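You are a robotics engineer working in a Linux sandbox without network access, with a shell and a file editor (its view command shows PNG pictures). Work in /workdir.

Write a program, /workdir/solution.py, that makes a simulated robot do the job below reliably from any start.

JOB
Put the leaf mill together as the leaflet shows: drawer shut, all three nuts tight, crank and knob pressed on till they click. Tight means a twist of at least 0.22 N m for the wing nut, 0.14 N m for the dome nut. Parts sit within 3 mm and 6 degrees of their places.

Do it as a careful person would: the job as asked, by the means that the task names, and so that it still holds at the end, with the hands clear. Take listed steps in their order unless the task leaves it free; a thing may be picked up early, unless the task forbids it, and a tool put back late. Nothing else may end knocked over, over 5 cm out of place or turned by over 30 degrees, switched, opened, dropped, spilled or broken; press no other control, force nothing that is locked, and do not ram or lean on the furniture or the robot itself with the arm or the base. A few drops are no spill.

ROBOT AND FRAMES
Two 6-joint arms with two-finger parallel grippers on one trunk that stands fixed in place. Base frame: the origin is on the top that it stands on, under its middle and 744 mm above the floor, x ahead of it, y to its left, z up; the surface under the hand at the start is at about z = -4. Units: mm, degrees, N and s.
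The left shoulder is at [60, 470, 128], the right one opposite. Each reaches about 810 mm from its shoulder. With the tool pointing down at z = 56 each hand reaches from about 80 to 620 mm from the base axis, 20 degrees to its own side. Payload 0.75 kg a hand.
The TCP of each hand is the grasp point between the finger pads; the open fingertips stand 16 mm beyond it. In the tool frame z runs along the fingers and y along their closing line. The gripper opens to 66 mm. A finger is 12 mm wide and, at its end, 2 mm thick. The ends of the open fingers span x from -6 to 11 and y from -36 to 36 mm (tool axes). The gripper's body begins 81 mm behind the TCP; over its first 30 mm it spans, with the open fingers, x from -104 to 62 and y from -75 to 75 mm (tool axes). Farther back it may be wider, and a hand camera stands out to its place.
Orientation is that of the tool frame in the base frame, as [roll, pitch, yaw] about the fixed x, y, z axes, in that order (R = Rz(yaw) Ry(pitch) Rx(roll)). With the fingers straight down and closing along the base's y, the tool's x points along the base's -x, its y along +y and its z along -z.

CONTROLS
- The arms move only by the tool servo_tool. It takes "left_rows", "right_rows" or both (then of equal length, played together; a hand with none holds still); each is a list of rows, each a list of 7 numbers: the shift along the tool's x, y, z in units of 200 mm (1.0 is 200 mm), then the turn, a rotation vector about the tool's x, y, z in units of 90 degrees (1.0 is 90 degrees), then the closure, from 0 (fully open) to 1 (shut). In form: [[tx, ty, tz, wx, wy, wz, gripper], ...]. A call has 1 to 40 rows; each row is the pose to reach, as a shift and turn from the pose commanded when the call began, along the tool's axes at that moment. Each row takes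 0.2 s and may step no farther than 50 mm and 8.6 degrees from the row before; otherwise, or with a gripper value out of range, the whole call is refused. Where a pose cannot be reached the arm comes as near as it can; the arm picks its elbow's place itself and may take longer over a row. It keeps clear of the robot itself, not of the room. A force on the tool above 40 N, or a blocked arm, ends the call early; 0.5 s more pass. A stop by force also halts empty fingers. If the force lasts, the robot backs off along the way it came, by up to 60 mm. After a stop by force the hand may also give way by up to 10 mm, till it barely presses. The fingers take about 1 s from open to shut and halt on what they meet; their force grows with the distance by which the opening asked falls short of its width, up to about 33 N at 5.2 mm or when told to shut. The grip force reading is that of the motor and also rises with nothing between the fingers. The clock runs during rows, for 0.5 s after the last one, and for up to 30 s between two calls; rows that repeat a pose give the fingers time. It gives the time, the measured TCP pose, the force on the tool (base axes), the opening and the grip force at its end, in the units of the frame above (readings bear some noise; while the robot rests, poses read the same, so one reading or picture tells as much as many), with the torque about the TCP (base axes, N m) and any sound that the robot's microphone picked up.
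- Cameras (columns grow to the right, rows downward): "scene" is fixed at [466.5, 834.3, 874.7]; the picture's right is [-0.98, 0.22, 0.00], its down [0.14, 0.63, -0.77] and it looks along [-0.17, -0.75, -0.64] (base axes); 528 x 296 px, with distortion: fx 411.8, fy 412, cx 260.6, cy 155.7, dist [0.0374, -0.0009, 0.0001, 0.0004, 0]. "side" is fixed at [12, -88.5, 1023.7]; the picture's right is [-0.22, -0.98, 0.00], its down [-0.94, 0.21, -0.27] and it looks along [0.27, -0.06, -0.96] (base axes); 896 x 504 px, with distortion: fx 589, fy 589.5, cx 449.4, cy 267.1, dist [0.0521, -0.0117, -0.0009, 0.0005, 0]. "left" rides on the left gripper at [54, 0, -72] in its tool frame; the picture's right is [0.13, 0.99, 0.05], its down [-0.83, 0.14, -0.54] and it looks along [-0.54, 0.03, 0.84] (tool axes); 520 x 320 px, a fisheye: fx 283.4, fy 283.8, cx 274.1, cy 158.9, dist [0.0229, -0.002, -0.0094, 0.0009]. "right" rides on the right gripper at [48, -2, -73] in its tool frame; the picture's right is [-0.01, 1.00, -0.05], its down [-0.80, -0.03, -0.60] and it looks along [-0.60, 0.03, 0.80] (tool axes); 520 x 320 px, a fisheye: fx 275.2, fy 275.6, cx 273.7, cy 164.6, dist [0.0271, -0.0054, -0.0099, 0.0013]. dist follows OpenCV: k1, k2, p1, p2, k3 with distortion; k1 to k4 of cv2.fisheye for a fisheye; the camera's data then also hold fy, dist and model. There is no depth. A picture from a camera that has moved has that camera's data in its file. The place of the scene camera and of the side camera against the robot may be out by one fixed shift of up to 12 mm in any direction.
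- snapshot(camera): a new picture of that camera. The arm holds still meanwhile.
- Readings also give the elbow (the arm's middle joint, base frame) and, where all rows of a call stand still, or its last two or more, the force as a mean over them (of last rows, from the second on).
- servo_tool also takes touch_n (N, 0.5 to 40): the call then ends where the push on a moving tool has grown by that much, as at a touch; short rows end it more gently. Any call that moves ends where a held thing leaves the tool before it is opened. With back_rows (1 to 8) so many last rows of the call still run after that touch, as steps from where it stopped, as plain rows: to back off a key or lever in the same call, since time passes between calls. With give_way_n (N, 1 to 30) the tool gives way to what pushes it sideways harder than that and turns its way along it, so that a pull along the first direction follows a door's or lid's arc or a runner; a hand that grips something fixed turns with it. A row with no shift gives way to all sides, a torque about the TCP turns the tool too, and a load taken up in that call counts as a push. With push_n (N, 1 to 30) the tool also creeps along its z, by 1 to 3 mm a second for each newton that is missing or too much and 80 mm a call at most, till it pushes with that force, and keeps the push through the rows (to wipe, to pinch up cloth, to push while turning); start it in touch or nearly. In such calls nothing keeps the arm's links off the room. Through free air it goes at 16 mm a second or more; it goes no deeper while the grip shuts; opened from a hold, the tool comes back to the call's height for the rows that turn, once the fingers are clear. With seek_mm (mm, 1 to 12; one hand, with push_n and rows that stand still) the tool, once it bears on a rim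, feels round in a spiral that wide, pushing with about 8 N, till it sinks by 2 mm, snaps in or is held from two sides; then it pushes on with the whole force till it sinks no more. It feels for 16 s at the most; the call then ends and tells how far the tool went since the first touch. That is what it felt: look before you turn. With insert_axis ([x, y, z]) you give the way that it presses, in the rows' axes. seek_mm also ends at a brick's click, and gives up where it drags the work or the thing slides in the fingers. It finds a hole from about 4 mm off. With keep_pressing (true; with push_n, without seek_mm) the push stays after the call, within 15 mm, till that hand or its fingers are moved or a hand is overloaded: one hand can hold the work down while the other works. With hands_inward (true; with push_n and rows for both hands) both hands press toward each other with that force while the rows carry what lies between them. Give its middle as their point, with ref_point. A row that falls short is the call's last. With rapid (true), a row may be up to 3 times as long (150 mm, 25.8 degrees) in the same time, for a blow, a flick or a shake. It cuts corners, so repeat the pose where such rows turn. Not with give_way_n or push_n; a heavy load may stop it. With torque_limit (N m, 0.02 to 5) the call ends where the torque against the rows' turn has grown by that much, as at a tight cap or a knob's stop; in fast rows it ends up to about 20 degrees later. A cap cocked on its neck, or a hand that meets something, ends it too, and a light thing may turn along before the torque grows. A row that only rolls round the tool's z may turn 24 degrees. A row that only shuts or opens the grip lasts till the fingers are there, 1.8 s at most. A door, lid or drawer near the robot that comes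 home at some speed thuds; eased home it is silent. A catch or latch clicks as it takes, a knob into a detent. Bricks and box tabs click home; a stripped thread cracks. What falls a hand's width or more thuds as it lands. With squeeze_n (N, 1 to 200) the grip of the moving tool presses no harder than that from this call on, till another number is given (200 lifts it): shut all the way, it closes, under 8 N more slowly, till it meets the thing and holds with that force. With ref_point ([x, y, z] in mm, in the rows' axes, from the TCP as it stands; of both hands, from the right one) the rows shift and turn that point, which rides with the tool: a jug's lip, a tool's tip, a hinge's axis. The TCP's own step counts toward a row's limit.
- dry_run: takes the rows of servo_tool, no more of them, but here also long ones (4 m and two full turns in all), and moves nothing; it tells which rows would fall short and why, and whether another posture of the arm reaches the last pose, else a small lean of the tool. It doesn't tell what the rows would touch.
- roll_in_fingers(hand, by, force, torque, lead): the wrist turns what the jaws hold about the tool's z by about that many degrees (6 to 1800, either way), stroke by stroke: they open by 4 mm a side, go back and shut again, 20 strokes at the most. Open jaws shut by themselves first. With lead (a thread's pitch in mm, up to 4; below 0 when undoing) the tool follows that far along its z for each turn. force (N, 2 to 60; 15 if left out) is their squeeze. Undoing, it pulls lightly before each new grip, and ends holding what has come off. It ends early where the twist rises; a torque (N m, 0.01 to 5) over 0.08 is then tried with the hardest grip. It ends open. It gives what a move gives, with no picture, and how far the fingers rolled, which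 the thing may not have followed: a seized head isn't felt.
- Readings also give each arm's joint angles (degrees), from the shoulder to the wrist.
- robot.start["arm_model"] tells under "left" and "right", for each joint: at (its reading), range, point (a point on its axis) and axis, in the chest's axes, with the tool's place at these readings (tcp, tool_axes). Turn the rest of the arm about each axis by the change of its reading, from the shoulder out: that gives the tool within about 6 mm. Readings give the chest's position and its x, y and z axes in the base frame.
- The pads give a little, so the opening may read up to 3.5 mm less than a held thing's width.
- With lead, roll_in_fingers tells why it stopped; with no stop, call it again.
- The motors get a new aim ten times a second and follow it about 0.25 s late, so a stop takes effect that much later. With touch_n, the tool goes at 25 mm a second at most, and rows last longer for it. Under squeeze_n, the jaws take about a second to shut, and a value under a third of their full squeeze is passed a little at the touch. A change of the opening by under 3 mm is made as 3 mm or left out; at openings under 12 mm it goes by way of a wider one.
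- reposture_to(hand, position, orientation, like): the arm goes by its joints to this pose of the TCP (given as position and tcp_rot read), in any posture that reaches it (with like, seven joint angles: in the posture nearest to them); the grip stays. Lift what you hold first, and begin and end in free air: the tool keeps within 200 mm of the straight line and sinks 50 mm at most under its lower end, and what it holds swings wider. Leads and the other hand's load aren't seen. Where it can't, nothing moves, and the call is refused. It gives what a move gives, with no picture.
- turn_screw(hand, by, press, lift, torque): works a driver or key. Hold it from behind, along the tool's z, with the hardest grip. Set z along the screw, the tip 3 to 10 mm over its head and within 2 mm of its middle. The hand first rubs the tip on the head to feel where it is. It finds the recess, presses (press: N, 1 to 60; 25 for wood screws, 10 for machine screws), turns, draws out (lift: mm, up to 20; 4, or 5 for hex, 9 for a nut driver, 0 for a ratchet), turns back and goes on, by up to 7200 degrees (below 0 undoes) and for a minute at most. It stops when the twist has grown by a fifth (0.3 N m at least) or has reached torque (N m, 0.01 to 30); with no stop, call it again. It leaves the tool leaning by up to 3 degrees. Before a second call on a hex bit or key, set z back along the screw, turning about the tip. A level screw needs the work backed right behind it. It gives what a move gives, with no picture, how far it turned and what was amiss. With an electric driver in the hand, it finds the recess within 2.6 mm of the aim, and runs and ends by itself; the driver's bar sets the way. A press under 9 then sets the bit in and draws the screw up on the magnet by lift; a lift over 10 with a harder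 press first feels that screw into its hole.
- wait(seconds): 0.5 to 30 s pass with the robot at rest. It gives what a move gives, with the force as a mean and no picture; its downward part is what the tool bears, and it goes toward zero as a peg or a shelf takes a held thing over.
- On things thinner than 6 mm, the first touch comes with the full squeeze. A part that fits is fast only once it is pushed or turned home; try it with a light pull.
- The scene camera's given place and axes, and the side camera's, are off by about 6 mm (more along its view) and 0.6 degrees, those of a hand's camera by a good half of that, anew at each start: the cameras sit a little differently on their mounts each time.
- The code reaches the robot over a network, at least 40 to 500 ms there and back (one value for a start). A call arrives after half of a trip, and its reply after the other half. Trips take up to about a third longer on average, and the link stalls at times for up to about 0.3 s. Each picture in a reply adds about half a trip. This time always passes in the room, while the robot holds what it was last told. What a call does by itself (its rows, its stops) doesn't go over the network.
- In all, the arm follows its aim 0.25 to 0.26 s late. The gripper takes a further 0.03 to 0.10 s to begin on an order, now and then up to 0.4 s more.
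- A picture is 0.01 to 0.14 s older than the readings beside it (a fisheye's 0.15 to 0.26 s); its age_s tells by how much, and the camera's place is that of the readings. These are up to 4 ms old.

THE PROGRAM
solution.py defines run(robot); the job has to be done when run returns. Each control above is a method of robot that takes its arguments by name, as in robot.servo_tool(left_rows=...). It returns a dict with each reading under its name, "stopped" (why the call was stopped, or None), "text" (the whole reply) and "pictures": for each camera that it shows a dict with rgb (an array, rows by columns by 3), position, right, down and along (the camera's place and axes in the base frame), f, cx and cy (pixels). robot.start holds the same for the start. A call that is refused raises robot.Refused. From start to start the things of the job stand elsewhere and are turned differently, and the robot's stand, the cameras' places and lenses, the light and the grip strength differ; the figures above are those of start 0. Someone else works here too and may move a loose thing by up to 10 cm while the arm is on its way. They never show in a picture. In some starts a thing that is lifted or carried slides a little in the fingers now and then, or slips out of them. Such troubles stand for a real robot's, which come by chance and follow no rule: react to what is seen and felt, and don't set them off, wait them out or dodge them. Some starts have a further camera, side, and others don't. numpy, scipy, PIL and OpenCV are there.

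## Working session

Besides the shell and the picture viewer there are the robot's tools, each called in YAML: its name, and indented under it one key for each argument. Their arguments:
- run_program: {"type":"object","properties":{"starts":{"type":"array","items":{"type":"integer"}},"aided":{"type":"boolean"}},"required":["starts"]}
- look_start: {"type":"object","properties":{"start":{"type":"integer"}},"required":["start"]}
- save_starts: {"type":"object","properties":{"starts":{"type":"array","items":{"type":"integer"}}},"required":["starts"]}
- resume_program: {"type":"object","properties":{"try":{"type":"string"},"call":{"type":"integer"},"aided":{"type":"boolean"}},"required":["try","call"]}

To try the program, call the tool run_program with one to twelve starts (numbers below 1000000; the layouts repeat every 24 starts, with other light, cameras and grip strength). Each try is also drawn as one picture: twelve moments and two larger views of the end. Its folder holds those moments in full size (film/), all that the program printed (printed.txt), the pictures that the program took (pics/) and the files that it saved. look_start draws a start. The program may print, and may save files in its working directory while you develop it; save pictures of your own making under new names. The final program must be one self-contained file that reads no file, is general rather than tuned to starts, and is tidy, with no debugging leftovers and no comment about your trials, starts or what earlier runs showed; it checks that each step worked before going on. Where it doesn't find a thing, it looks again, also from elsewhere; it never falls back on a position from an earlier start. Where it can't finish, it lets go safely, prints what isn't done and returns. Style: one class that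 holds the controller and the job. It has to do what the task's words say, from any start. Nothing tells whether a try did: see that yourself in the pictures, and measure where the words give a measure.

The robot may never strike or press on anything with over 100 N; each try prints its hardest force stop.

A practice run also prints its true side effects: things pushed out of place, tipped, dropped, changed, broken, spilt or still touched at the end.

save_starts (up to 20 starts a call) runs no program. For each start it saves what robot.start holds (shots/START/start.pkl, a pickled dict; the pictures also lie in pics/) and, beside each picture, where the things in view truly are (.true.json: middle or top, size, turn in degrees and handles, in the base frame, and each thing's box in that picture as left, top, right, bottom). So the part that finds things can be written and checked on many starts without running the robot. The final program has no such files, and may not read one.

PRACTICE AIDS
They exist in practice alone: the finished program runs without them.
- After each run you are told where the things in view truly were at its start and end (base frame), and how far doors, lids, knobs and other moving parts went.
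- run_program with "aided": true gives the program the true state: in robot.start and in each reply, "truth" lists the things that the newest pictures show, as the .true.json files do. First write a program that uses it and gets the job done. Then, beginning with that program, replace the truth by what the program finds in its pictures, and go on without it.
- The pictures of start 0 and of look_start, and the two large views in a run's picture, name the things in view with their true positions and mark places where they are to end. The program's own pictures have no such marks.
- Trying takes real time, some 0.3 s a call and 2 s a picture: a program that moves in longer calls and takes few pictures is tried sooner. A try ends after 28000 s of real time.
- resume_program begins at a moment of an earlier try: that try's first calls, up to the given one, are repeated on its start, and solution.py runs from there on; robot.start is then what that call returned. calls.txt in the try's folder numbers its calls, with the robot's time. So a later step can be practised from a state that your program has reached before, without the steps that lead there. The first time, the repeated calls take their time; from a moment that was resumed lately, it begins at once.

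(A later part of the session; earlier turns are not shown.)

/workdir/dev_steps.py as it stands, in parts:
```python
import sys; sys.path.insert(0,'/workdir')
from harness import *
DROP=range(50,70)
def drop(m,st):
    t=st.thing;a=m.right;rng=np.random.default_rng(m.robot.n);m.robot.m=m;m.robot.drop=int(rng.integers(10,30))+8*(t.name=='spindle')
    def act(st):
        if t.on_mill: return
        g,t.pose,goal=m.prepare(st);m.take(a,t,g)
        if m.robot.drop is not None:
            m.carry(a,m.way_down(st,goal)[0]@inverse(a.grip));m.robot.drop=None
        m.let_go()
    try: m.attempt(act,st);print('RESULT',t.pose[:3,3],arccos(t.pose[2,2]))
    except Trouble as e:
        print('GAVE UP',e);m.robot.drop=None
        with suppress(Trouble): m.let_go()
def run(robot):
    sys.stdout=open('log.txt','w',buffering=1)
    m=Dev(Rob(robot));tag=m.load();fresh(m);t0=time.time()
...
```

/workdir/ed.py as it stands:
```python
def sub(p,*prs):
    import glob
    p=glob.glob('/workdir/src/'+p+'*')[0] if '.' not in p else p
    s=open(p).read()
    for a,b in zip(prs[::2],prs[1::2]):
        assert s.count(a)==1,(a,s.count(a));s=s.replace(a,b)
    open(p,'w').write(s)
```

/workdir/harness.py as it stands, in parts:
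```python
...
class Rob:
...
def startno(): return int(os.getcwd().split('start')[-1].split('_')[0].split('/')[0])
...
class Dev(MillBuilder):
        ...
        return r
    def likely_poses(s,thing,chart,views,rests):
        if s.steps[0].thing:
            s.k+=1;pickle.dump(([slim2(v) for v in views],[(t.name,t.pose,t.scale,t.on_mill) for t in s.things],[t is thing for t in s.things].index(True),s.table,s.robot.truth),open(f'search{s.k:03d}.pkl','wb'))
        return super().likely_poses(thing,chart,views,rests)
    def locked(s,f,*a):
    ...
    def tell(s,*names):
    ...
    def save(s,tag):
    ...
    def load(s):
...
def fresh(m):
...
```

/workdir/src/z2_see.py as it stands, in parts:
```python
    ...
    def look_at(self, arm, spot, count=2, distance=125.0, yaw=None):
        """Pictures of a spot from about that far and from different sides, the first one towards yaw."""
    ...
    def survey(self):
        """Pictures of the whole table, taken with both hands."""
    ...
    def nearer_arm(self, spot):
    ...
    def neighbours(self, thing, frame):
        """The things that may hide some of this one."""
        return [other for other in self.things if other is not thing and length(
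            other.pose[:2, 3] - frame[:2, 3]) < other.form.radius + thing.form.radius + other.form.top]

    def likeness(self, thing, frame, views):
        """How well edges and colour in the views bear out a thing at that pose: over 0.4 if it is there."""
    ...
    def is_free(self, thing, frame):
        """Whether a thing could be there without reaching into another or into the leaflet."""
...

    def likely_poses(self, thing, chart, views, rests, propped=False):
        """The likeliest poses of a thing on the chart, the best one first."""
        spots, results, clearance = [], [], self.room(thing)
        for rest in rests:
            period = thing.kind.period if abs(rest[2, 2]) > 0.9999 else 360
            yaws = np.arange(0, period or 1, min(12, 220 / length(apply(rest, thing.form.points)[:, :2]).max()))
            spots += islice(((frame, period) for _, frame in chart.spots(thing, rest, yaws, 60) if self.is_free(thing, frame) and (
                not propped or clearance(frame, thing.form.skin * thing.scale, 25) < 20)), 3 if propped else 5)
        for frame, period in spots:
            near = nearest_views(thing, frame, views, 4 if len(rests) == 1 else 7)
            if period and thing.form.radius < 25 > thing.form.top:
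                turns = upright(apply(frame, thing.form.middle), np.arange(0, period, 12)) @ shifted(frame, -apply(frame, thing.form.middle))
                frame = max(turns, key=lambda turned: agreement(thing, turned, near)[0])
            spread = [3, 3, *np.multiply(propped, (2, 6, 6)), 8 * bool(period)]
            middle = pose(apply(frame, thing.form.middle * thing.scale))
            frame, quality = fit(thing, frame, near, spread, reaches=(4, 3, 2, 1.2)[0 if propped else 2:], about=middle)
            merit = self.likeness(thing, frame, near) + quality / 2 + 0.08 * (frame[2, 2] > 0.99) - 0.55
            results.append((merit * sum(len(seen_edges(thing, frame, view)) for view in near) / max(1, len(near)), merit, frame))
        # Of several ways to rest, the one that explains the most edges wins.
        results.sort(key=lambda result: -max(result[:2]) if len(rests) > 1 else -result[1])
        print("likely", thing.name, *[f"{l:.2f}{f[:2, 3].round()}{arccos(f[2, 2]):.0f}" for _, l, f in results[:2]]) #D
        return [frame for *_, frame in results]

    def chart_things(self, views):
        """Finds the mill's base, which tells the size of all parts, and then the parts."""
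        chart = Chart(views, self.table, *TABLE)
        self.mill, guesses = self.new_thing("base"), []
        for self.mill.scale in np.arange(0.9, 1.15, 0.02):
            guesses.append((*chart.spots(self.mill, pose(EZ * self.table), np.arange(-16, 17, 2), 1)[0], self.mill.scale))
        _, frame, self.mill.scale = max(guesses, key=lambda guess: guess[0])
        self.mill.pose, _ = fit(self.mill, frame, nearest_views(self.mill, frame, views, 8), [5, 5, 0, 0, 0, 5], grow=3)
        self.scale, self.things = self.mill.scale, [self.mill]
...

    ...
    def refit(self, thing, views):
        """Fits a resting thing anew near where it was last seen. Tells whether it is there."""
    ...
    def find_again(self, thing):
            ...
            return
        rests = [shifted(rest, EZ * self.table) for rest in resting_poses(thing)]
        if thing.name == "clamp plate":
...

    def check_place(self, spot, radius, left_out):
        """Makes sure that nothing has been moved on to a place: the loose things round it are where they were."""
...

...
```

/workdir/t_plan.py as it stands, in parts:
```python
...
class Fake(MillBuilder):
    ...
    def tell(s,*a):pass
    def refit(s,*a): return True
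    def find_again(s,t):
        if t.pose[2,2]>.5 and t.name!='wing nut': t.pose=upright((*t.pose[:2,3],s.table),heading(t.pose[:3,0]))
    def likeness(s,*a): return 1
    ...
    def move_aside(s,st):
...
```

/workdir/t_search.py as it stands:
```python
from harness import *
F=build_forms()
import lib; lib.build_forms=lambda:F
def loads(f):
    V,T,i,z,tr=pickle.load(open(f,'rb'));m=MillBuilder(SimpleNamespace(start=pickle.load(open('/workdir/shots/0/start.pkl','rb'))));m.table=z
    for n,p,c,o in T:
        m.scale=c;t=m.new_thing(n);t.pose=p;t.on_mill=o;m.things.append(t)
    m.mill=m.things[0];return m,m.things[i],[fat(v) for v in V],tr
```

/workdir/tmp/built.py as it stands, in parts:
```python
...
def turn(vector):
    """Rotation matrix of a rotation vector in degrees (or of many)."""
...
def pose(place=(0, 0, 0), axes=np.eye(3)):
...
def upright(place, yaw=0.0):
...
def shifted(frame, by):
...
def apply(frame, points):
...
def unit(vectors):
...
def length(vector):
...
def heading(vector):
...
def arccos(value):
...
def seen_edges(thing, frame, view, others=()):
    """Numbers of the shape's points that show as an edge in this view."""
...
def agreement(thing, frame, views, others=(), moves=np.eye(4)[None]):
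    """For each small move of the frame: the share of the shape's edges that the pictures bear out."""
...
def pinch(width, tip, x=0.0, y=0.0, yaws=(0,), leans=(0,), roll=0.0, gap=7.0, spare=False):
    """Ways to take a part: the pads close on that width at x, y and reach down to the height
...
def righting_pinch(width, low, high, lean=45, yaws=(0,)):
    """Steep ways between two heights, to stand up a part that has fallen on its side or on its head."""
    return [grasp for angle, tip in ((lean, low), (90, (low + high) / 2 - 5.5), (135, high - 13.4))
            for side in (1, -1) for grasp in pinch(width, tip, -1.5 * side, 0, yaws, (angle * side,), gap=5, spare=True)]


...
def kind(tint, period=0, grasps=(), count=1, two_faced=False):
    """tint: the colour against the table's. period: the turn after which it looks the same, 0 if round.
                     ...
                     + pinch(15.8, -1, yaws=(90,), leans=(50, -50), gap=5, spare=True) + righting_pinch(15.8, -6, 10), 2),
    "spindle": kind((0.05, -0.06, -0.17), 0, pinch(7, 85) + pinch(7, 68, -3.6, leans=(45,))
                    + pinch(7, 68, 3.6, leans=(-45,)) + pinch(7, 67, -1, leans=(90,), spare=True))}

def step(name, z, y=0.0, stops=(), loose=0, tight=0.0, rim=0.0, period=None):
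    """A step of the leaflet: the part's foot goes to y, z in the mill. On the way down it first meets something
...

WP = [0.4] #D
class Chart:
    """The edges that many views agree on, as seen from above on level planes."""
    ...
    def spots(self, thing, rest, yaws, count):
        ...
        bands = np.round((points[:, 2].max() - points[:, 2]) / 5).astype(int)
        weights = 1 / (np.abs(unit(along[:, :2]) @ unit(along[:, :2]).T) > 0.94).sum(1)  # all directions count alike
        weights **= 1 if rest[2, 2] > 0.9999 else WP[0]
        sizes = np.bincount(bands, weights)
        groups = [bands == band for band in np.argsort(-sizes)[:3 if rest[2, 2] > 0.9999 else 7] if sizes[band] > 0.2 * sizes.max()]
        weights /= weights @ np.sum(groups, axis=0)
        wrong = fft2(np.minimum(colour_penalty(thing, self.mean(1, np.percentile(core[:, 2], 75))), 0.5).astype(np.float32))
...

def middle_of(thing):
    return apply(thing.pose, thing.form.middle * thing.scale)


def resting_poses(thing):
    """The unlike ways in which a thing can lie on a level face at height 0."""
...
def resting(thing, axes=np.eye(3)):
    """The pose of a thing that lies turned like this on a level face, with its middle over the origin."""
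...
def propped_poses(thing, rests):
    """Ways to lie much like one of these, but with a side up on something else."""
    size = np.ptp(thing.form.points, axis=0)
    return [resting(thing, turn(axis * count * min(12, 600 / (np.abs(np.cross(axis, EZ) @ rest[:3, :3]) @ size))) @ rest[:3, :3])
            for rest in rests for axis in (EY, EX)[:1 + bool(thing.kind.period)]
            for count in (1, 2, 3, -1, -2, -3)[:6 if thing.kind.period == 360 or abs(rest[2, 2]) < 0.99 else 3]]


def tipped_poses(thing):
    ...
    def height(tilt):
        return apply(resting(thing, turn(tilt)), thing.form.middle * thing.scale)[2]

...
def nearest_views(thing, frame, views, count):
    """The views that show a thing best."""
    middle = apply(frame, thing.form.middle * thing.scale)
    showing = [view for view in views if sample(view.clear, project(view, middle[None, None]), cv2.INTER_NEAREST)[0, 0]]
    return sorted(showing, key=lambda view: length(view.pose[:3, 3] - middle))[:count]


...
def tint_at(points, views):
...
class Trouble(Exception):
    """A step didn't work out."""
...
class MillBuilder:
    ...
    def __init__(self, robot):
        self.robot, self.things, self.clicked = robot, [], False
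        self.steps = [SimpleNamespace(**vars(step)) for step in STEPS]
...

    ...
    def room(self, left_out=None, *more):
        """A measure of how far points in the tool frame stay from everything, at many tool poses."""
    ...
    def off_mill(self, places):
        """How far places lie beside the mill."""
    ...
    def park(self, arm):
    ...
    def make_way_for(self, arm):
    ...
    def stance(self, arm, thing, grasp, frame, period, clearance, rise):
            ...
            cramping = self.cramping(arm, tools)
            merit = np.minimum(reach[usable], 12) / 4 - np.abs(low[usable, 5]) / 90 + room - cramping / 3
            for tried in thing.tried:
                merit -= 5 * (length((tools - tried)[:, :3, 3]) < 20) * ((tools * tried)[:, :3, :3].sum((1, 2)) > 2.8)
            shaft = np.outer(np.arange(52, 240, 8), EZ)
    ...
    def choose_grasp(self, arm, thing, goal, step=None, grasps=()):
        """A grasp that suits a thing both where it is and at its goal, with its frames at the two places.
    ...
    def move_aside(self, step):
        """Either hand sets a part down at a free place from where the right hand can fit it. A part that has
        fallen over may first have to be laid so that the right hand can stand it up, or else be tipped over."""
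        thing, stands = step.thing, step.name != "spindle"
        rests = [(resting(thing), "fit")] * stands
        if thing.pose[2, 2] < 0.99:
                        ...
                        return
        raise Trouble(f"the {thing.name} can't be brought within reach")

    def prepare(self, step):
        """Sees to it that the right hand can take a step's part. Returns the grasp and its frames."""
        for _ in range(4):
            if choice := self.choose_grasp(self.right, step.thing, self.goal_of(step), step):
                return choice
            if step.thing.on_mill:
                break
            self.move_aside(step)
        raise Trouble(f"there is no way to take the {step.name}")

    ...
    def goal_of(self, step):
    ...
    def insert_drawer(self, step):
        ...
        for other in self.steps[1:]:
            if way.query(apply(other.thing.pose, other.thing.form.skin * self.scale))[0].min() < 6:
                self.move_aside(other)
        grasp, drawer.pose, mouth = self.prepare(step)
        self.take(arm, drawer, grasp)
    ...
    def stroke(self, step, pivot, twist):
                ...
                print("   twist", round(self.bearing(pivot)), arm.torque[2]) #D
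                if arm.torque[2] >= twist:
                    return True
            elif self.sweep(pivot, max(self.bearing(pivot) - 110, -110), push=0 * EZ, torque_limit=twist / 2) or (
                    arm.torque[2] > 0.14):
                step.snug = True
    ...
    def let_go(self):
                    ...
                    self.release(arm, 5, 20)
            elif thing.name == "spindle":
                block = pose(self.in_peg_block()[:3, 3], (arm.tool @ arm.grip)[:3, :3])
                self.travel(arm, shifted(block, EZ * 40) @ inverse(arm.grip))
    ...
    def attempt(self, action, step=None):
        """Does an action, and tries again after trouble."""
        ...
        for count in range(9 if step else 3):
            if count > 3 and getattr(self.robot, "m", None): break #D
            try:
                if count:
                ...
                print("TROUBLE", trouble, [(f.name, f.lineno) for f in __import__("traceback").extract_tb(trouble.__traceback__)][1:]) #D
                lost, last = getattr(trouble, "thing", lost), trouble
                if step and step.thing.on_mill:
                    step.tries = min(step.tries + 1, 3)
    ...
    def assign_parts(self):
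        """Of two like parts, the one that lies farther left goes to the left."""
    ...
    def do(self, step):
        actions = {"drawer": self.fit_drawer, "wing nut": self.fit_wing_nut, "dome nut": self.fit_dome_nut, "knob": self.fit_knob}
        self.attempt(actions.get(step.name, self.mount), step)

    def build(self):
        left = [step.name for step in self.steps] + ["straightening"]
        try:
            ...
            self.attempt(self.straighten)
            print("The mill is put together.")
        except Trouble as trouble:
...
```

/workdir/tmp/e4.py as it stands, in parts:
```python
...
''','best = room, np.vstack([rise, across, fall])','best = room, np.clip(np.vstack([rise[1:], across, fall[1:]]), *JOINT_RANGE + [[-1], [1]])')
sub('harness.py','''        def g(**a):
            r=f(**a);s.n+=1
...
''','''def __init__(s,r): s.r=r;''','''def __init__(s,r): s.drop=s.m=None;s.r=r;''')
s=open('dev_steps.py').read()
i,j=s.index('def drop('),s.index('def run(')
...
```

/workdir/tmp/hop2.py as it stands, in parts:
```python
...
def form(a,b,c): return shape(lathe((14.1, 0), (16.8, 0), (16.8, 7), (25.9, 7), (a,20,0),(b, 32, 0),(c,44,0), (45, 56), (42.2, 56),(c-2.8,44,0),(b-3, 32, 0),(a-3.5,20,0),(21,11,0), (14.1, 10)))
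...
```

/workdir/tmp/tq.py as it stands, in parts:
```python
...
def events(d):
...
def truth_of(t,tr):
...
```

```bash
cd /workdir && python - <<'E'
from ed import sub
import re
sub('f_','''WP = [0.4] #D
''','','''        weights = 1 / (np.abs(unit(along[:, :2]) @ unit(along[:, :2]).T) > 0.94).sum(1)  # all directions count alike
        weights **= 1 if rest[2, 2] > 0.9999 else WP[0]
        sizes = np.bincount(bands, weights)
        groups = [bands == band for band in np.argsort(-sizes)[:3 if rest[2, 2] > 0.9999 else 7] if sizes[band] > 0.2 * sizes.max()]
''','''        parallels, stands = (np.abs(unit(along[:, :2]) @ unit(along[:, :2]).T) > 0.94).sum(1), rest[2, 2] > 0.9999
        weights = parallels ** (-1.0 if stands else -0.4)
        sizes = np.bincount(bands, weights)
        groups = [bands == band for band in np.argsort(-sizes)[:3 if stands else 7] if sizes[band] > 0.2 * sizes.max()]
''',
'''    size = np.ptp(thing.form.points, axis=0)
    return [resting(thing, turn(axis * count * min(12, 600 / (np.abs(np.cross(axis, EZ) @ rest[:3, :3]) @ size))) @ rest[:3, :3])
            for rest in rests for axis in (EY, EX)[:1 + bool(thing.kind.period)]
            for count in (1, 2, 3, -1, -2, -3)[:6 if thing.kind.period == 360 or abs(rest[2, 2]) < 0.99 else 3]]
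''','''    size, found = np.ptp(thing.form.points, axis=0), []
    for rest, axis in product(rests, (EY, EX)[:1 + bool(thing.kind.period)]):
        axes, angle = rest[:3, :3], min(12, 600 / (np.abs(np.cross(axis, EZ) @ rest[:3, :3]) @ size))
        found += [shifted(resting(thing, turn(axis * angle * count) @ axes), EZ * (rest - resting(thing, axes))[2, 3])
                  for count in (1, 2, 3, -1, -2, -3)[:6 if thing.kind.period == 360 or abs(axes[2, 2]) < 0.99 else 3]]
    return found
''',
'''def middle_of(thing):
    return apply(thing.pose, thing.form.middle * thing.scale)
''','''def middle_of(thing, frame):
    return apply(frame, thing.form.middle * thing.scale)
''',
'''    middle = apply(frame, thing.form.middle * thing.scale)
    showing''','''    middle = middle_of(thing, frame)
    showing''',
'''        return apply(resting(thing, turn(tilt)), thing.form.middle * thing.scale)[2]''','''        return middle_of(thing, resting(thing, turn(tilt)))[2]''')
s=open('src/z2_see.py').read()
a=s.index('    def likely_poses');b=s.index('    def chart_things')
s=s[:a]+'''    def likely_poses(self, thing, chart, views, rests, propped=()):
        """The likeliest poses of a thing at different places on the chart, the best one first.
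        It may lie in one of the propped ways only next to another thing."""
        results, clearance, skin = [], self.room(thing), thing.form.skin * thing.scale
        for number, rest in enumerate((*rests, *propped)):
            leans, period = number >= len(rests), thing.kind.period if abs(rest[2, 2]) > 0.9999 else 360
            yaws = np.arange(0, period or 1, min(12, 240 / length(apply(rest, thing.form.points)[:, :2]).max()))
            spots = (frame for _, frame in chart.spots(thing, rest, yaws, 60)
                     if self.is_free(thing, frame) and (not leans or clearance(frame, skin) < 20))
            for frame in islice(spots, 3 if leans else 5):
                near, middle = nearest_views(thing, frame, views, 6 if propped else 4), middle_of(thing, frame)
                if period and not leans and thing.form.radius < 25 > thing.form.top:
                    turns = upright(middle, np.arange(0, period, 12)) @ shifted(frame, -middle)
                    frame = max(turns, key=lambda turned: agreement(thing, turned, near)[0])
                frame, quality = fit(thing, frame, near, [3, 3, 2 * leans, 6 * leans, 6 * leans, 8 * bool(period)],
                                     reaches=(4, 3, 2, 1.2)[0 if leans else 2:], about=pose(middle))
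                merit = self.likeness(thing, frame, near) + quality / 2 - (0.68 if leans else 0.47 if rest[2, 2] > 0.99 else 0.55)
                edges = sum(len(seen_edges(thing, frame, view)) for view in near) / max(1, len(near))
                results.append((max(merit, merit * edges) if propped else merit, frame))  # more edges explained count more
        found = []
        for _, frame in sorted(results, key=lambda result: -result[0]):
            if all(length(middle_of(thing, frame) - middle_of(thing, better)) > 30 for better in found):
                found.append(frame)
        print("likely", thing.name, *[f"{f[:2, 3].round()}{arccos(f[2, 2]):.0f}" for f in found[:2]]) #D
        return found

'''+s[b:]
a=s.index('        rests = [shifted(rest, EZ * self.table) for rest in resting_poses(thing)]');b=s.index('    def check_place')
s=s[:a]+'''        rests, found = [shifted(rest, EZ * self.table) for rest in resting_poses(thing)], [(0.27, None)]
        if thing.name == "clamp plate":
            rests.append(pose(EZ * (self.table + PLATE_REST * self.scale)))
        propped = propped_poses(thing, rests)
        if self.off_mill(spot) < 20:
            propped += [shifted(rest, EZ * DECK * self.scale) for rest in rests]
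        for wide in (False, True):
            self.make_way_for(arm := self.nearer_arm(spot))
            views = self.survey() if wide else self.look_at(arm, spot, 4, 270)
            chart = Chart(views, self.table, *(TABLE if wide else np.clip([spot[:2] - 270, spot[:2] + 270], *TABLE)))
            for thing.pose in self.likely_poses(thing, chart, views, rests, propped)[:2 + wide]:
                found.append((self.inspect(thing, views, rests, propped), thing.pose))
                if found[-1][0] > 0.37:
                    return
        best = max(found, key=lambda candidate: candidate[0])[1]
        thing.pose = last if best is None else best
        if best is None:
            raise Trouble(f"the {thing.name} isn't found")

    def inspect(self, thing, far_views, rests, propped):
        """Sees from close by how a thing lies that has been spotted from afar. Returns its likeness."""
        middle, size = middle_of(thing, thing.pose), max(thing.form.radius, thing.form.top / 2)
        self.make_way_for(arm := self.nearer_arm(middle))
        close = self.look_at(arm, middle, 3, 125 + size)
        views = close + nearest_views(thing, thing.pose, [view for view in far_views if view.arm is arm], 3)
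        chart = Chart(views, self.table, middle - size - 60, middle + size + 60)
        thing.pose = (self.likely_poses(thing, chart, views, rests, propped) or [thing.pose])[0]
        if thing.name == "spindle":
            self.find_ends(thing, views)
        for other in self.neighbours(thing, thing.pose):
            if other.kind.grasps and not other.on_mill and self.likeness(other, other.pose, close) < 0.25:
                self.refit(other, close)
        return self.likeness(thing, thing.pose, close) if self.refit(thing, close) else 0

    def find_ends(self, spindle, views):
        """Finds the ends of the spindle where it lies. Its thread is darker than the shaft next to it."""
        def darkening(frame):
            shaft, thread = (apply(frame, np.outer(np.arange(z, z + 6, 0.5), EZ) * self.scale) for z in (126, 137))
            return sum(tint_at(shaft, [view])[0] - tint_at(thread, [view])[0] for view in views)

        moves = pose(np.outer(np.arange(-60, 61), spindle.pose[:3, 2]))
        best = moves[agreement(spindle, spindle.pose, views, self.neighbours(spindle, spindle.pose), moves).argmax()] @ spindle.pose
        spindle.pose = max(best, best @ pose(EZ * SPINDLE_LENGTH * self.scale, turn(EX * 180)), key=darkening)

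'''+s[b:]
open('src/z2_see.py','w').write(s)
sub('z2','''            other.pose[:2, 3] - frame[:2, 3]) < other.form.radius + thing.form.radius + other.form.top]''',
'''            other.pose[:2, 3] - frame[:2, 3]) < other.form.radius + other.form.top + reach]''',
'''        """The things that may hide some of this one."""
''','''        """The things that may hide some of this one."""
        reach = thing.form.radius + thing.form.top * length(frame[:2, 2])
''')
sub('e_','''(135, high - 13.4))
''','''(135, high - 13.4), (180, high - 8))
''',
'''pinch(7, 85) + pinch(7, 68, -3.6, leans=(45,))
                    + pinch(7, 68, 3.6, leans=(-45,)) + pinch(7, 67, -1, leans=(90,), spare=True))}''',
'''pinch(7, 85) + pinch(7, 68, -3.6, leans=(45,)) + pinch(7, 68, 3.6, leans=(-45,))
                    + [grasp for tip in (67, 45, 89) for grasp in pinch(7, tip, -1, leans=(90,), gap=5, spare=True)])}''')
sub('z3','''            merit = np.minimum(reach[usable], 12) / 4 - np.abs(low[usable, 5]) / 90 + room - cramping / 3
''','''            merit = np.minimum(reach[usable], 12) / 4 - np.abs(low[usable, 5]) / 90 + room - cramping / 3
            merit -= 20 * (np.abs(tools[:, 2, 1]) - np.abs(tools[:, 2, 1]).min())  # the fingers close as level as they can
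''',
'''        fallen over may first have to be laid so that the right hand can stand it up, or else be tipped over."""
''','''        fallen over may first have to be laid so that the right hand can stand it up, or else be tipped over.
        Tells whether there was a way."""
''',
'''                        return
        raise Trouble(f"the {thing.name} can't be brought within reach")
''','''                        return True
        return False
''',
'''        for _ in range(4):
            if choice := self.choose_grasp(self.right, step.thing, self.goal_of(step), step):
                return choice
            if step.thing.on_mill:
                break
            self.move_aside(step)
''','''        def gap_to(other):
            return length(middle_of(other.thing, other.thing.pose) - middle_of(step.thing, step.thing.pose)) - other.thing.form.radius

        for _ in range(6):
            if choice := self.choose_grasp(self.right, step.thing, self.goal_of(step), step):
                return choice
            others = [other for other in self.steps if other is not step and not other.thing.on_mill and gap_to(other) < 90]
            if step.thing.on_mill or not any(self.move_aside(other) for other in (step, *sorted(others, key=gap_to))):
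                break
''',
'''        """Sees to it that the right hand can take a step's part. Returns the grasp and its frames."""
''','''        """Moves a step's part, or else those next to it, till the right hand can take it. Returns the grasp and its frames."""
''',
'''[0].min() < 6:
                self.move_aside(other)
''','''[0].min() < 6 and not self.move_aside(other):
                raise Trouble(f"the {other.name} lies in the drawer's way")
''',
'''            elif thing.name == "spindle":
                block''','''            elif thing.name == "spindle" and arm.rest[2, 2] > 0.9:
                block''')
sub('harness.py','def likely_poses(s,thing,chart,views,rests):','def likely_poses(s,thing,chart,views,*rests):','return super().likely_poses(thing,chart,views,rests)','return super().likely_poses(thing,chart,views,*rests)')
E
grep -n "middle_of\|move_aside" *.py tmp/tq*.py src/*.py | grep -v "^src/z2\|^solution" | cut -c1-170; cat t_plan.py t_lie.py
```

```text
t_plan.py:51:    def move_aside(s,st):
t_plan.py:52:        p=st.thing.pose[:2,3].round();s.hi=0;super().move_aside(st);s.notes.append(f'>{st.name.split()[-1][:4]}'+('' if p[1]>0 else 'R')+(f'^{s.hi:.0f}{p}{st
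tmp/tq.py:20:        o.append(f"{f[-7:-4]}({k}) {x and x['tilt']}/{x and int(length((x['centre']-middle_of(t))[:2]))}")
src/f_find.py:91:def middle_of(thing, frame):
src/f_find.py:132:        return middle_of(thing, resting(thing, turn(tilt)))[2]
src/f_find.py:140:    middle = middle_of(thing, frame)
src/z3_job.py:115:    def move_aside(self, step):
src/z3_job.py:147:            return length(middle_of(other.thing, other.thing.pose) - middle_of(step.thing, step.thing.pose)) - other.thing.form.radius
src/z3_job.py:153:            if step.thing.on_mill or not any(self.move_aside(other) for other in (step, *sorted(others, key=gap_to))):
src/z3_job.py:362:            if way.query(apply(other.thing.pose, other.thing.form.skin * self.scale))[0].min() < 6 and not self.move_aside(other):
from harness import *
import io,contextlib
F=build_forms()
import lib; lib.nearest_views=lambda *a:[];lib.build_forms=lambda:F;lib.locate=lambda t,f,*a,**k:(f,1)
from scipy.interpolate import RegularGridInterpolator as RG
KO=RG(([-15,0,20,35],[0,25,90,145,165,181]),[[121,138,180,205,205,205],[135,155,176,172,166,166],[205,200,183,148,131,131],[240,230,186,142,128,128]])
class Fake(MillBuilder):
    def __init__(s,n):
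        st=pickle.load(open(f'shots/{n}/start.pkl','rb'));super().__init__(SimpleNamespace(start=st,Refused=ZeroDivisionError))
        A,s.table,_,_=pickle.load(open(f'data/survey{n}.pkl','rb'));s.notes=[];s.cur='';s.rowsn=0
        for a,b in zip(s.arms,A): a.errors=b.errors;s.set(a,joints_for(a,[PARKED[a.name]])[0])
        for nm,p,c in pickle.load(open(f'data/things{n}.pkl','rb')):
            s.scale=c;t=s.new_thing(nm);t.pose=p;s.things.append(t)
        s.mill=s.things[0];s.plate_rest=apply(s.named("clamp plate").pose, table_grid((-55, -80), (56, 81), 10, 0).reshape(-1, 3));s.assign_parts()
    def set(s,a,j): a.joints=np.array(j);a.tool=tool_poses(a.name,a.joints[None],a.errors)[0]
    def follow(s,a,path,**k):
        path=np.array(path);l=leeway(path).min();s.rowsn+=len(path)
        if a.closure<1: a.opening=66-66*a.closure
        if l<0: s.notes.append(f'{s.cur}:lee{l:.0f}j{np.minimum(path-JOINT_RANGE[0],JOINT_RANGE[1]-path).min(0).argmin()+1}{a.name[0]}@{sys._getframe(2).f_code.co_name}')
        P=hand_points(a.opening);T=tool_poses(a.name,path[::2],a.errors);c=s.room(a.load)(T,P[P[:,2]<-30],6).min()
        if c<1.9 and sys._getframe(2).f_code.co_name!='stroke' and s.cur!='bar': s.notes.append(f'{s.cur}:hit{c:.1f}@{sys._getframe(2).f_code.co_name}')
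        if not all(s.is_allowed(a,t,103) for t in T[T[:,2,3]<90]): s.notes.append(f'{s.cur}:body@{sys._getframe(2).f_code.co_name}')
        if a.load: s.hi=max(getattr(s,'hi',0),(T@a.grip)[:,2,3].max())
        s.set(a,path[-1]);s.clicked=sys._getframe(2).f_code.co_name in("press_home","fit_knob") and sys._getframe(1).f_code.co_name=="press" or s.clicked;return {'stopped':None}
    def open_to(s,a,o): a.closure=1-o/66;a.opening=min(66,o) or s.w
    def grip(s,a,t,g): s.w=g.width*t.scale;super().grip(a,t,g)
    def look(s,a): return None
    def show(s,*a):pass
    def tell(s,*a):pass
    def refit(s,*a): return True
    def find_again(s,t):
        if t.pose[2,2]>.5 and t.name!='wing nut': t.pose=upright((*t.pose[:2,3],s.table),heading(t.pose[:3,0]))
    def likeness(s,*a): return 1
    def check_grip(s,a): pass
    def stroke(s,st,p,t): s.sweep(p,-110);st.snug+=1;s.w=25.5*s.scale;return st.snug>2
    def is_allowed(s,a,t,r=110):
        p=(apply(t,PAD)-shoulder(a.name))*[1,1,0];y=abs(wrapped(heading(-t[:3,0])-heading(p)));l=np.clip(90-arccos(t[:3,2]@unit(-t[:3,0]*[1,1,0])),-15,35)
        return length(p)-(r-105)>KO([l,y])[0]
    def look_at(s,a,p,c=2,*r,**k):
        v=super().look_at(a,p,c,*r,**k)
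        if len(v)<c: s.notes.append(f'{s.cur}:views{len(v)}')
        return v
    def find_spindle(s):
        s.look_at(s.right,s.seat(0,195)[:3,3],2,135);s.named('spindle').pose=s.seat(0,SPINDLE_FOOT)@pose(axes=turn(turn(EZ*rng.uniform(0,360))@EX*(1 if s.named('flanged bush').on_mill else 3.8)));return 1
    def measure(s,t,sp,yaw=None,about=None):
        s.look_at(s.right,apply(t.pose,t.form.middle*[1,1,1.7]*t.scale),2,120+t.form.radius/2,yaw)
        if t.name in('foot bearing','ring burr','flanged bush','crank','knob'): t.pose[2,3]=s.goal_of(next(x for x in s.steps if x.thing is t))[2,3]
        if 'nut' in t.name: t.pose[2,3]=s.seat(0,107.7 if 'wing' in t.name else 196)[2,3]
        return 1
    def twist(s): b=s.named('bearing bar');b.pose=b.pose@upright((0,0,0),9)
    def move_aside(s,st):
        p=st.thing.pose[:2,3].round();s.hi=0;super().move_aside(st);s.notes.append(f'>{st.name.split()[-1][:4]}'+('' if p[1]>0 else 'R')+(f'^{s.hi:.0f}{p}{st.thing.pose[:2,3].round()}'.replace(' ','') if s.hi>75 else ''))
if __name__=='__main__':
  for n in map(int,sys.argv[1:]):
    rng=np.random.default_rng(n);m=Fake(n);t0=time.process_time()
    with contextlib.redirect_stdout(open(f'tmp/plan{n}.txt','w')):
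        for st in m.steps:
            m.cur=st.name.split()[-1]
            try: {"drawer": m.fit_drawer, "wing nut": m.fit_wing_nut, "dome nut":m.fit_dome_nut,"knob": lambda st:(m.fit_knob(st),m.twist(),m.straighten())}.get(st.name,m.mount)(st)
            except Trouble as e:
                m.notes.append(f'!!{st.name}: {e} @{[f.name for f in traceback.extract_tb(e.__traceback__)][-3:]}');st.thing.pose=m.seat(st.y,st.z,FRONT*(st.name=='drawer'));st.thing.on_mill=True;m.right.load=m.left.load=None
    print(n,f'{time.process_time()-t0:.0f}s',*dict.fromkeys(m.notes),flush=True)
from t_plan import *
import collections
R=collections.defaultdict(list)
for n in map(int,sys.argv[1:]):
    import t_plan;t_plan.rng=rng=np.random.default_rng(n);m=Fake(n)
    for st in m.steps:
        t=st.thing;p0=t.pose;m.cur=''
        for r in resting_poses(t) if t.name in os.environ.get('ONLY',t.name) else []:
            if r[2,2]>.99: continue
            for k in range(300):
                t.pose=upright((*(p0[:2,3]+(m.mill.pose-p0)[:2,3]*rng.uniform(0,.6)+rng.normal(size=2)*30),m.table),rng.uniform(0,360))@r
                if m.room(t)(t.pose,t.form.skin*t.scale)>4: break
            m.notes=[];t0=time.process_time();t.tried=[]
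            with contextlib.redirect_stdout(open(f'tmp/lie.txt','w')):
                try: m.prepare(st);o=str(sum(x[0]=='>' for x in m.notes))
                except Trouble as e: o='X'+str(sum(x[0]=='>' for x in m.notes))+('' if 'brought' in str(e) else str(e)[-12:]);m.right.load=m.left.load=None;o+=str([m.in_mill(t.pose)[:2].round(),int(m.room(t)(t.pose,t.form.skin*t.scale,99)),*[[i for i,g in enumerate(t.kind.grasps) if m.choose_grasp(a,t,t.pose,grasps=[g])] for a in m.arms]]).replace(' ','').replace('array','')
            dt=time.process_time()-t0
            key=t.name,str(r[2,:3].round(1));R[key].append(o+''.join({x for x in m.notes if x[0]!='>' and 'hit' not in x})+(f'({dt:.0f}s)' if dt>8 else ''))
            print(t.name,round(arccos(r[2,2])),R[key][-1],round(dt),file=open(f'tmp/lie{n}.log','a'))
        t.pose=m.seat(st.y,st.z,FRONT*(st.name=='drawer'));t.on_mill=True
for k,v in R.items(): print(*k,*v)
```

```bash
cd /workdir && python - <<'E'
from ed import sub
sub('t_plan.py','''s.hi=0;super().move_aside(st);s.notes.append(''','''s.hi=0
        if not super().move_aside(st): return False
        return not s.notes.append(''')
sub('tmp/tq.py','middle_of(t)','middle_of(t,t.pose)')
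sub('z3','''            if count > 3 and getattr(self.robot, "m", None): break #D
''','',
'''                if arm.torque[2] >= twist:
                    return True
''','''                if arm.torque[2] >= twist:
                    self.findings.append(f"{step.name} at {arm.torque[2]:.2f} N m")
                    return True
''',
'''                lost, last = getattr(trouble, "thing", lost), trouble
''','''                print(f"Trouble: {trouble}.")
                lost, last = getattr(trouble, "thing", lost), trouble
''',
'''        self.attempt(actions.get(step.name, self.mount), step)
''','''        self.attempt(actions.get(step.name, self.mount), step)
        if step.name in ("crank", "knob"):
            self.findings.append(f"{step.name} {'clicked' if self.clicked else 'down, but no click heard'}")
''',
'''            print("The mill is put together.")''','''            print(f"The mill is put together: {', '.join(self.findings)}.")''')
sub('z1','self.robot, self.things, self.clicked = robot, [], False','self.robot, self.things, self.clicked, self.findings = robot, [], False, []')
open('dev_steps.py','w').write('''import sys; sys.path.insert(0,'/workdir')
from harness import *
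DROP={55:['spindle','cone burr','flanged bush'],56:['spindle','clamp plate','dome nut'],57:['spindle','drawer','crank'],58:['spindle','wing nut','knob'],
      59:['drawer','ring burr','hopper','nylon collar'],60:['foot bearing','clamp plate','bearing bar'],61:['spacer','wing nut2','hopper','crank'],62:['cone burr','ring burr','bearing bar','knob']}
def run(robot):
    sys.stdout=open('log.txt','w',buffering=1)
    m=Dev(Rob(robot));tag=m.load();fresh(m);t0=time.time();m.robot.m=m
    names=[];[names.append(s.name+'2'*(s.name in names)) for s in m.steps]
    steps=[('found',lambda:(m.attempt(m.find_things),m.assign_parts()))]
    steps+=[(n,lambda s=s:m.do(s)) for n,s in zip(names,m.steps)]+[('end',lambda:(m.attempt(m.straighten),m.park(m.right),m.park(m.left)))]
    try:
        for n,f in steps[[s[0] for s in steps].index(tag)+1 if tag else 0:]:
            m.robot.drop=int(np.random.default_rng(startno()+len(n)).integers(6,26))+8*(n=='spindle') if n in DROP.get(startno(),()) else None
            print('STEP',n,'cpu',round(time.process_time()),'wall',round(time.time()-t0));f();m.tell(n.strip('2'));m.save(n)
        print('DONE',m.findings)
    except Exception: traceback.print_exc(file=sys.stdout)
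''')
E
export OMP_NUM_THREADS=1; (timeout 500 python t_plan.py 0 5 9 13 20 23 > tmp/o1.txt 2>&1 &) ; sleep 3; ONLY="spindle dome nut flanged bush" timeout 500 python t_lie.py 1 2 3 4 5 6 | cut -c1-400; cat tmp/o1.txt
```

```text
spindle [-1.  0.  0.] 1 1 0 1 1 1
flanged bush [-0.  0. -1.] 2(15s) 2(11s) 2(9s) 2(10s) 2(10s) 2(13s)
flanged bush [-0.8  0.   0.6] 1 1 0 1:lee-1j5l@grip 0 X0flanged bush[([-65.,-10.]),5,[],[]]
flanged bush [-1.  0.  0.] 1 1 1 1 1 1
dome nut [-1.  0.  0.] 1 2 1 2 1 1
dome nut [-1.   0.  -0.3] 2 2 2 2 2 2
0 19s >collR >spac plate:hit1.4@settle plate:hit1.8@take >nut
5 22s >draw^109[451.87.][205.-25.] >spac^83[330.200.][230.-0.] >platR^230[446.-75.][210.-61.] >nut^85[287.221.][230.20.] >knob
9 20s >bearR >spac >nut >hopp^77[519.96.][210.40.]
13 17s >spac >nut
20 22s >bushR >spac >platR^247[432.-30.][170.-101.] >nut >hopp
23 21s >burrR^108[159.-367.][170.-240.] >spac >platR^235[440.-143.][190.-141.] >nut >hopp
```

```bash
cd /workdir && head -1 "tmp/plan_0 .txt"; cat > tmp/tq6.py <<'E'
import sys;sys.path.insert(0,'/workdir');sys.path.insert(0,'/workdir/tmp')
from tq import *
import resource
for d in sys.argv[1:]:
  for ev in events('runs/'+d):
    if len(ev)<2: continue
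    m,t,far,tr=loads(ev[0][0]);t0=time.time()
    best=min((e for e in ev if e[1]==3),key=lambda e:(lambda m,t,V,tr:(lambda x:length((x['centre']-middle_of(t,t.pose))[:2]) if x else 0)(truth_of(t,tr)))(*loads(e[0])))
    m,t,close,tr=loads(best[0]);x=truth_of(t,tr)
    if x and length((x['centre']-middle_of(t,t.pose))[:2])>40: continue
    for v in far: v.arm=close[0].arm
    m.look_at=lambda *a:close;m.make_way_for=lambda a:None;m.nearer_arm=lambda s:close[0].arm;m.show=lambda *a:None
    rests=[shifted(r,EZ*m.table) for r in resting_poses(t)]+[pose(EZ*(m.table+PLATE_REST*m.scale))]*(t.name=='clamp plate')
    with contextlib.redirect_stdout(io.StringIO()): l=m.inspect(t,far,rests,propped_poses(t,rests))
    print(d[-2:],best[0][-7:-4],t.name[:6],f"{l:.2f} t{arccos(t.pose[2,2]):.0f}/{x and x['tilt']} d{length((x['centre']-middle_of(t,t.pose))[:2]) if x else -1:.0f} y{heading(t.pose[:3,0]):.0f}/{x and x['yaw']} {time.time()-t0:.0f}s",end=' | ',flush=True)
print(resource.getrusage(0).ru_maxrss//1000)
E
export OMP_NUM_THREADS=1; (timeout 570 python tmp/tq6.py 044_start50 044_start52 042_start39 > tmp/o1.txt 2>&1 &) ; sleep 3; timeout 540 python tmp/tq6.py 044_start53 044_start54 042_start34 042_start40; sleep 20; cat tmp/o1.txt
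```

```text
0 19s >collR >spac plate:hit1.4@settle plate:hit1.8@take >nut
53 054 nylon  0.80 t0/0 d4 y-0/-136.0 2s | 53 061 clamp  0.77 t0/0 d5 y178/90.0 17s | 53 083 hopper 0.00 t173/62 d120 y-95/-58.0 4s | 53 092 drawer 0.69 t0/0 d7 y-162/109.0 34s | 53 153 ring b 0.75 t0/0 d4 y-0/-131.0 5s | 53 162 spacer 0.80 t90/90 d2 y-37/-126.0 1s | 53 169 spacer 0.86 t0/0 d2 y0/47.0 2s | 53 183 wing n 0.52 t0/0 d5 y-158/113.0 13s | 53 190 wing n 0.48 t125/125 d3 y166/-105.0 14s | 53 199 bearin 0.80 t180/180 d5 y-176/-85.0 9s | 53 207 flange 0.74 t0/0 d3 y-0/-56.0 5s | 53 216 nylon  0.76 t0/0 d5 y0/131.0 2s | 53 225 crank 0.73 t0/0 d6 y-33/-123.0 31s | 53 234 dome n 0.87 t0/0 d5 y-0/-114.0 3s | 53 243 knob 0.83 t0/None d-1 y0/None 3s | 54 030 drawer 0.67 t0/0 d7 y-28/-119.0 35s | 54 039 foot b 0.67 t0/0 d6 y0/-103.0 3s | 54 048 cone b 0.45 t0/0 d5 y-0/-98.0 3s | 54 091 spacer 0.86 t0/0 d3 y0/-82.0 2s | 54 110 bearin 0.75 t7/7 d6 y30/-61.0 9s | 54 118 flange 0.83 t0/0 d5 y0/-57.0 4s | 54 125 flange 0.70 t180/0 d39 y-180/-56.0 4s | 54 161 knob 0.62 t0/None d-1 y-0/None 3s | 34 058 wing n 0.52 t0/0 d7 y-150/-59.0 13s | 34 132 dome n 0.80 t165/166 d12 y163/-83.0 3s | 34 144 dome n 0.73 t90/90 d13 y66/-29.0 3s | 34 151 dome n 0.83 t0/0 d12 y-0/-101.0 3s | 40 003 cone b 0.64 t0/0 d5 y0/-92.0 2s | 40 031 cone b 0.62 t0/0 d4 y0/-90.0 3s | 40 109 bearin 0.80 t90/90 d1 y-22/-77.0 10s | 200
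50 031 clamp  0.84 t10/10 d4 y-105/-15.0 17s | 50 053 clamp  0.84 t10/10 d4 y-105/-15.0 18s | 50 060 hopper 0.85 t0/0 d2 y0/-121.0 20s | 50 102 cone b 0.49 t0/0 d4 y-0/-120.0 3s | 50 111 ring b 0.86 t0/0 d4 y0/-60.0 4s | 50 124 spacer 0.70 t90/90 d2 y-134/-44.0 1s | 50 131 spacer 0.89 t0/180 d3 y-0/-157.0 2s | 50 140 wing n 0.51 t90/90 d4 y127/-52.0 13s | 50 147 wing n 0.57 t90/90 d5 y34/-146.0 13s | 50 170 clamp  0.83 t9/10 d4 y-105/-15.0 18s | 50 176 clamp  0.84 t9/10 d4 y-105/-15.0 17s | 50 215 clamp  0.83 t10/10 d4 y-105/-15.0 17s | 50 237 clamp  0.83 t9/10 d4 y-105/-15.0 17s | 50 244 bearin 0.81 t0/0 d4 y30/-60.0 9s | 50 253 flange 0.61 t180/180 d4 y-180/129.0 5s | 50 276 clamp  0.82 t3/3 d4 y-100/-10.0 18s | 52 007 spindl 0.63 t90/90 d4 y36/-54.0 3s | 52 021 spindl 0.51 t89/90 d6 y-61/-56.0 3s | 52 045 spindl 0.50 t90/90 d4 y125/-56.0 3s | 52 062 clamp  0.75 t4/4 d1 y14/105.0 19s | 52 070 hopper 0.61 t60/62 d1 y-169/-91.0 12s | 52 080 drawer 0.55 t177/177 d8 y-136/-46.0 32s | 52 113 ring b 0.77 t0/0 d3 y0/-97.0 2s | 
```

```bash
cd /workdir && pkill -f tq6.py; cp dev_steps.py solution.py; python -c "import lib"; df -h . | tail -1; du -sh runs
```

```text
/dev/vda        252G  9.4G   72G  12% /
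7.5G	runs
```

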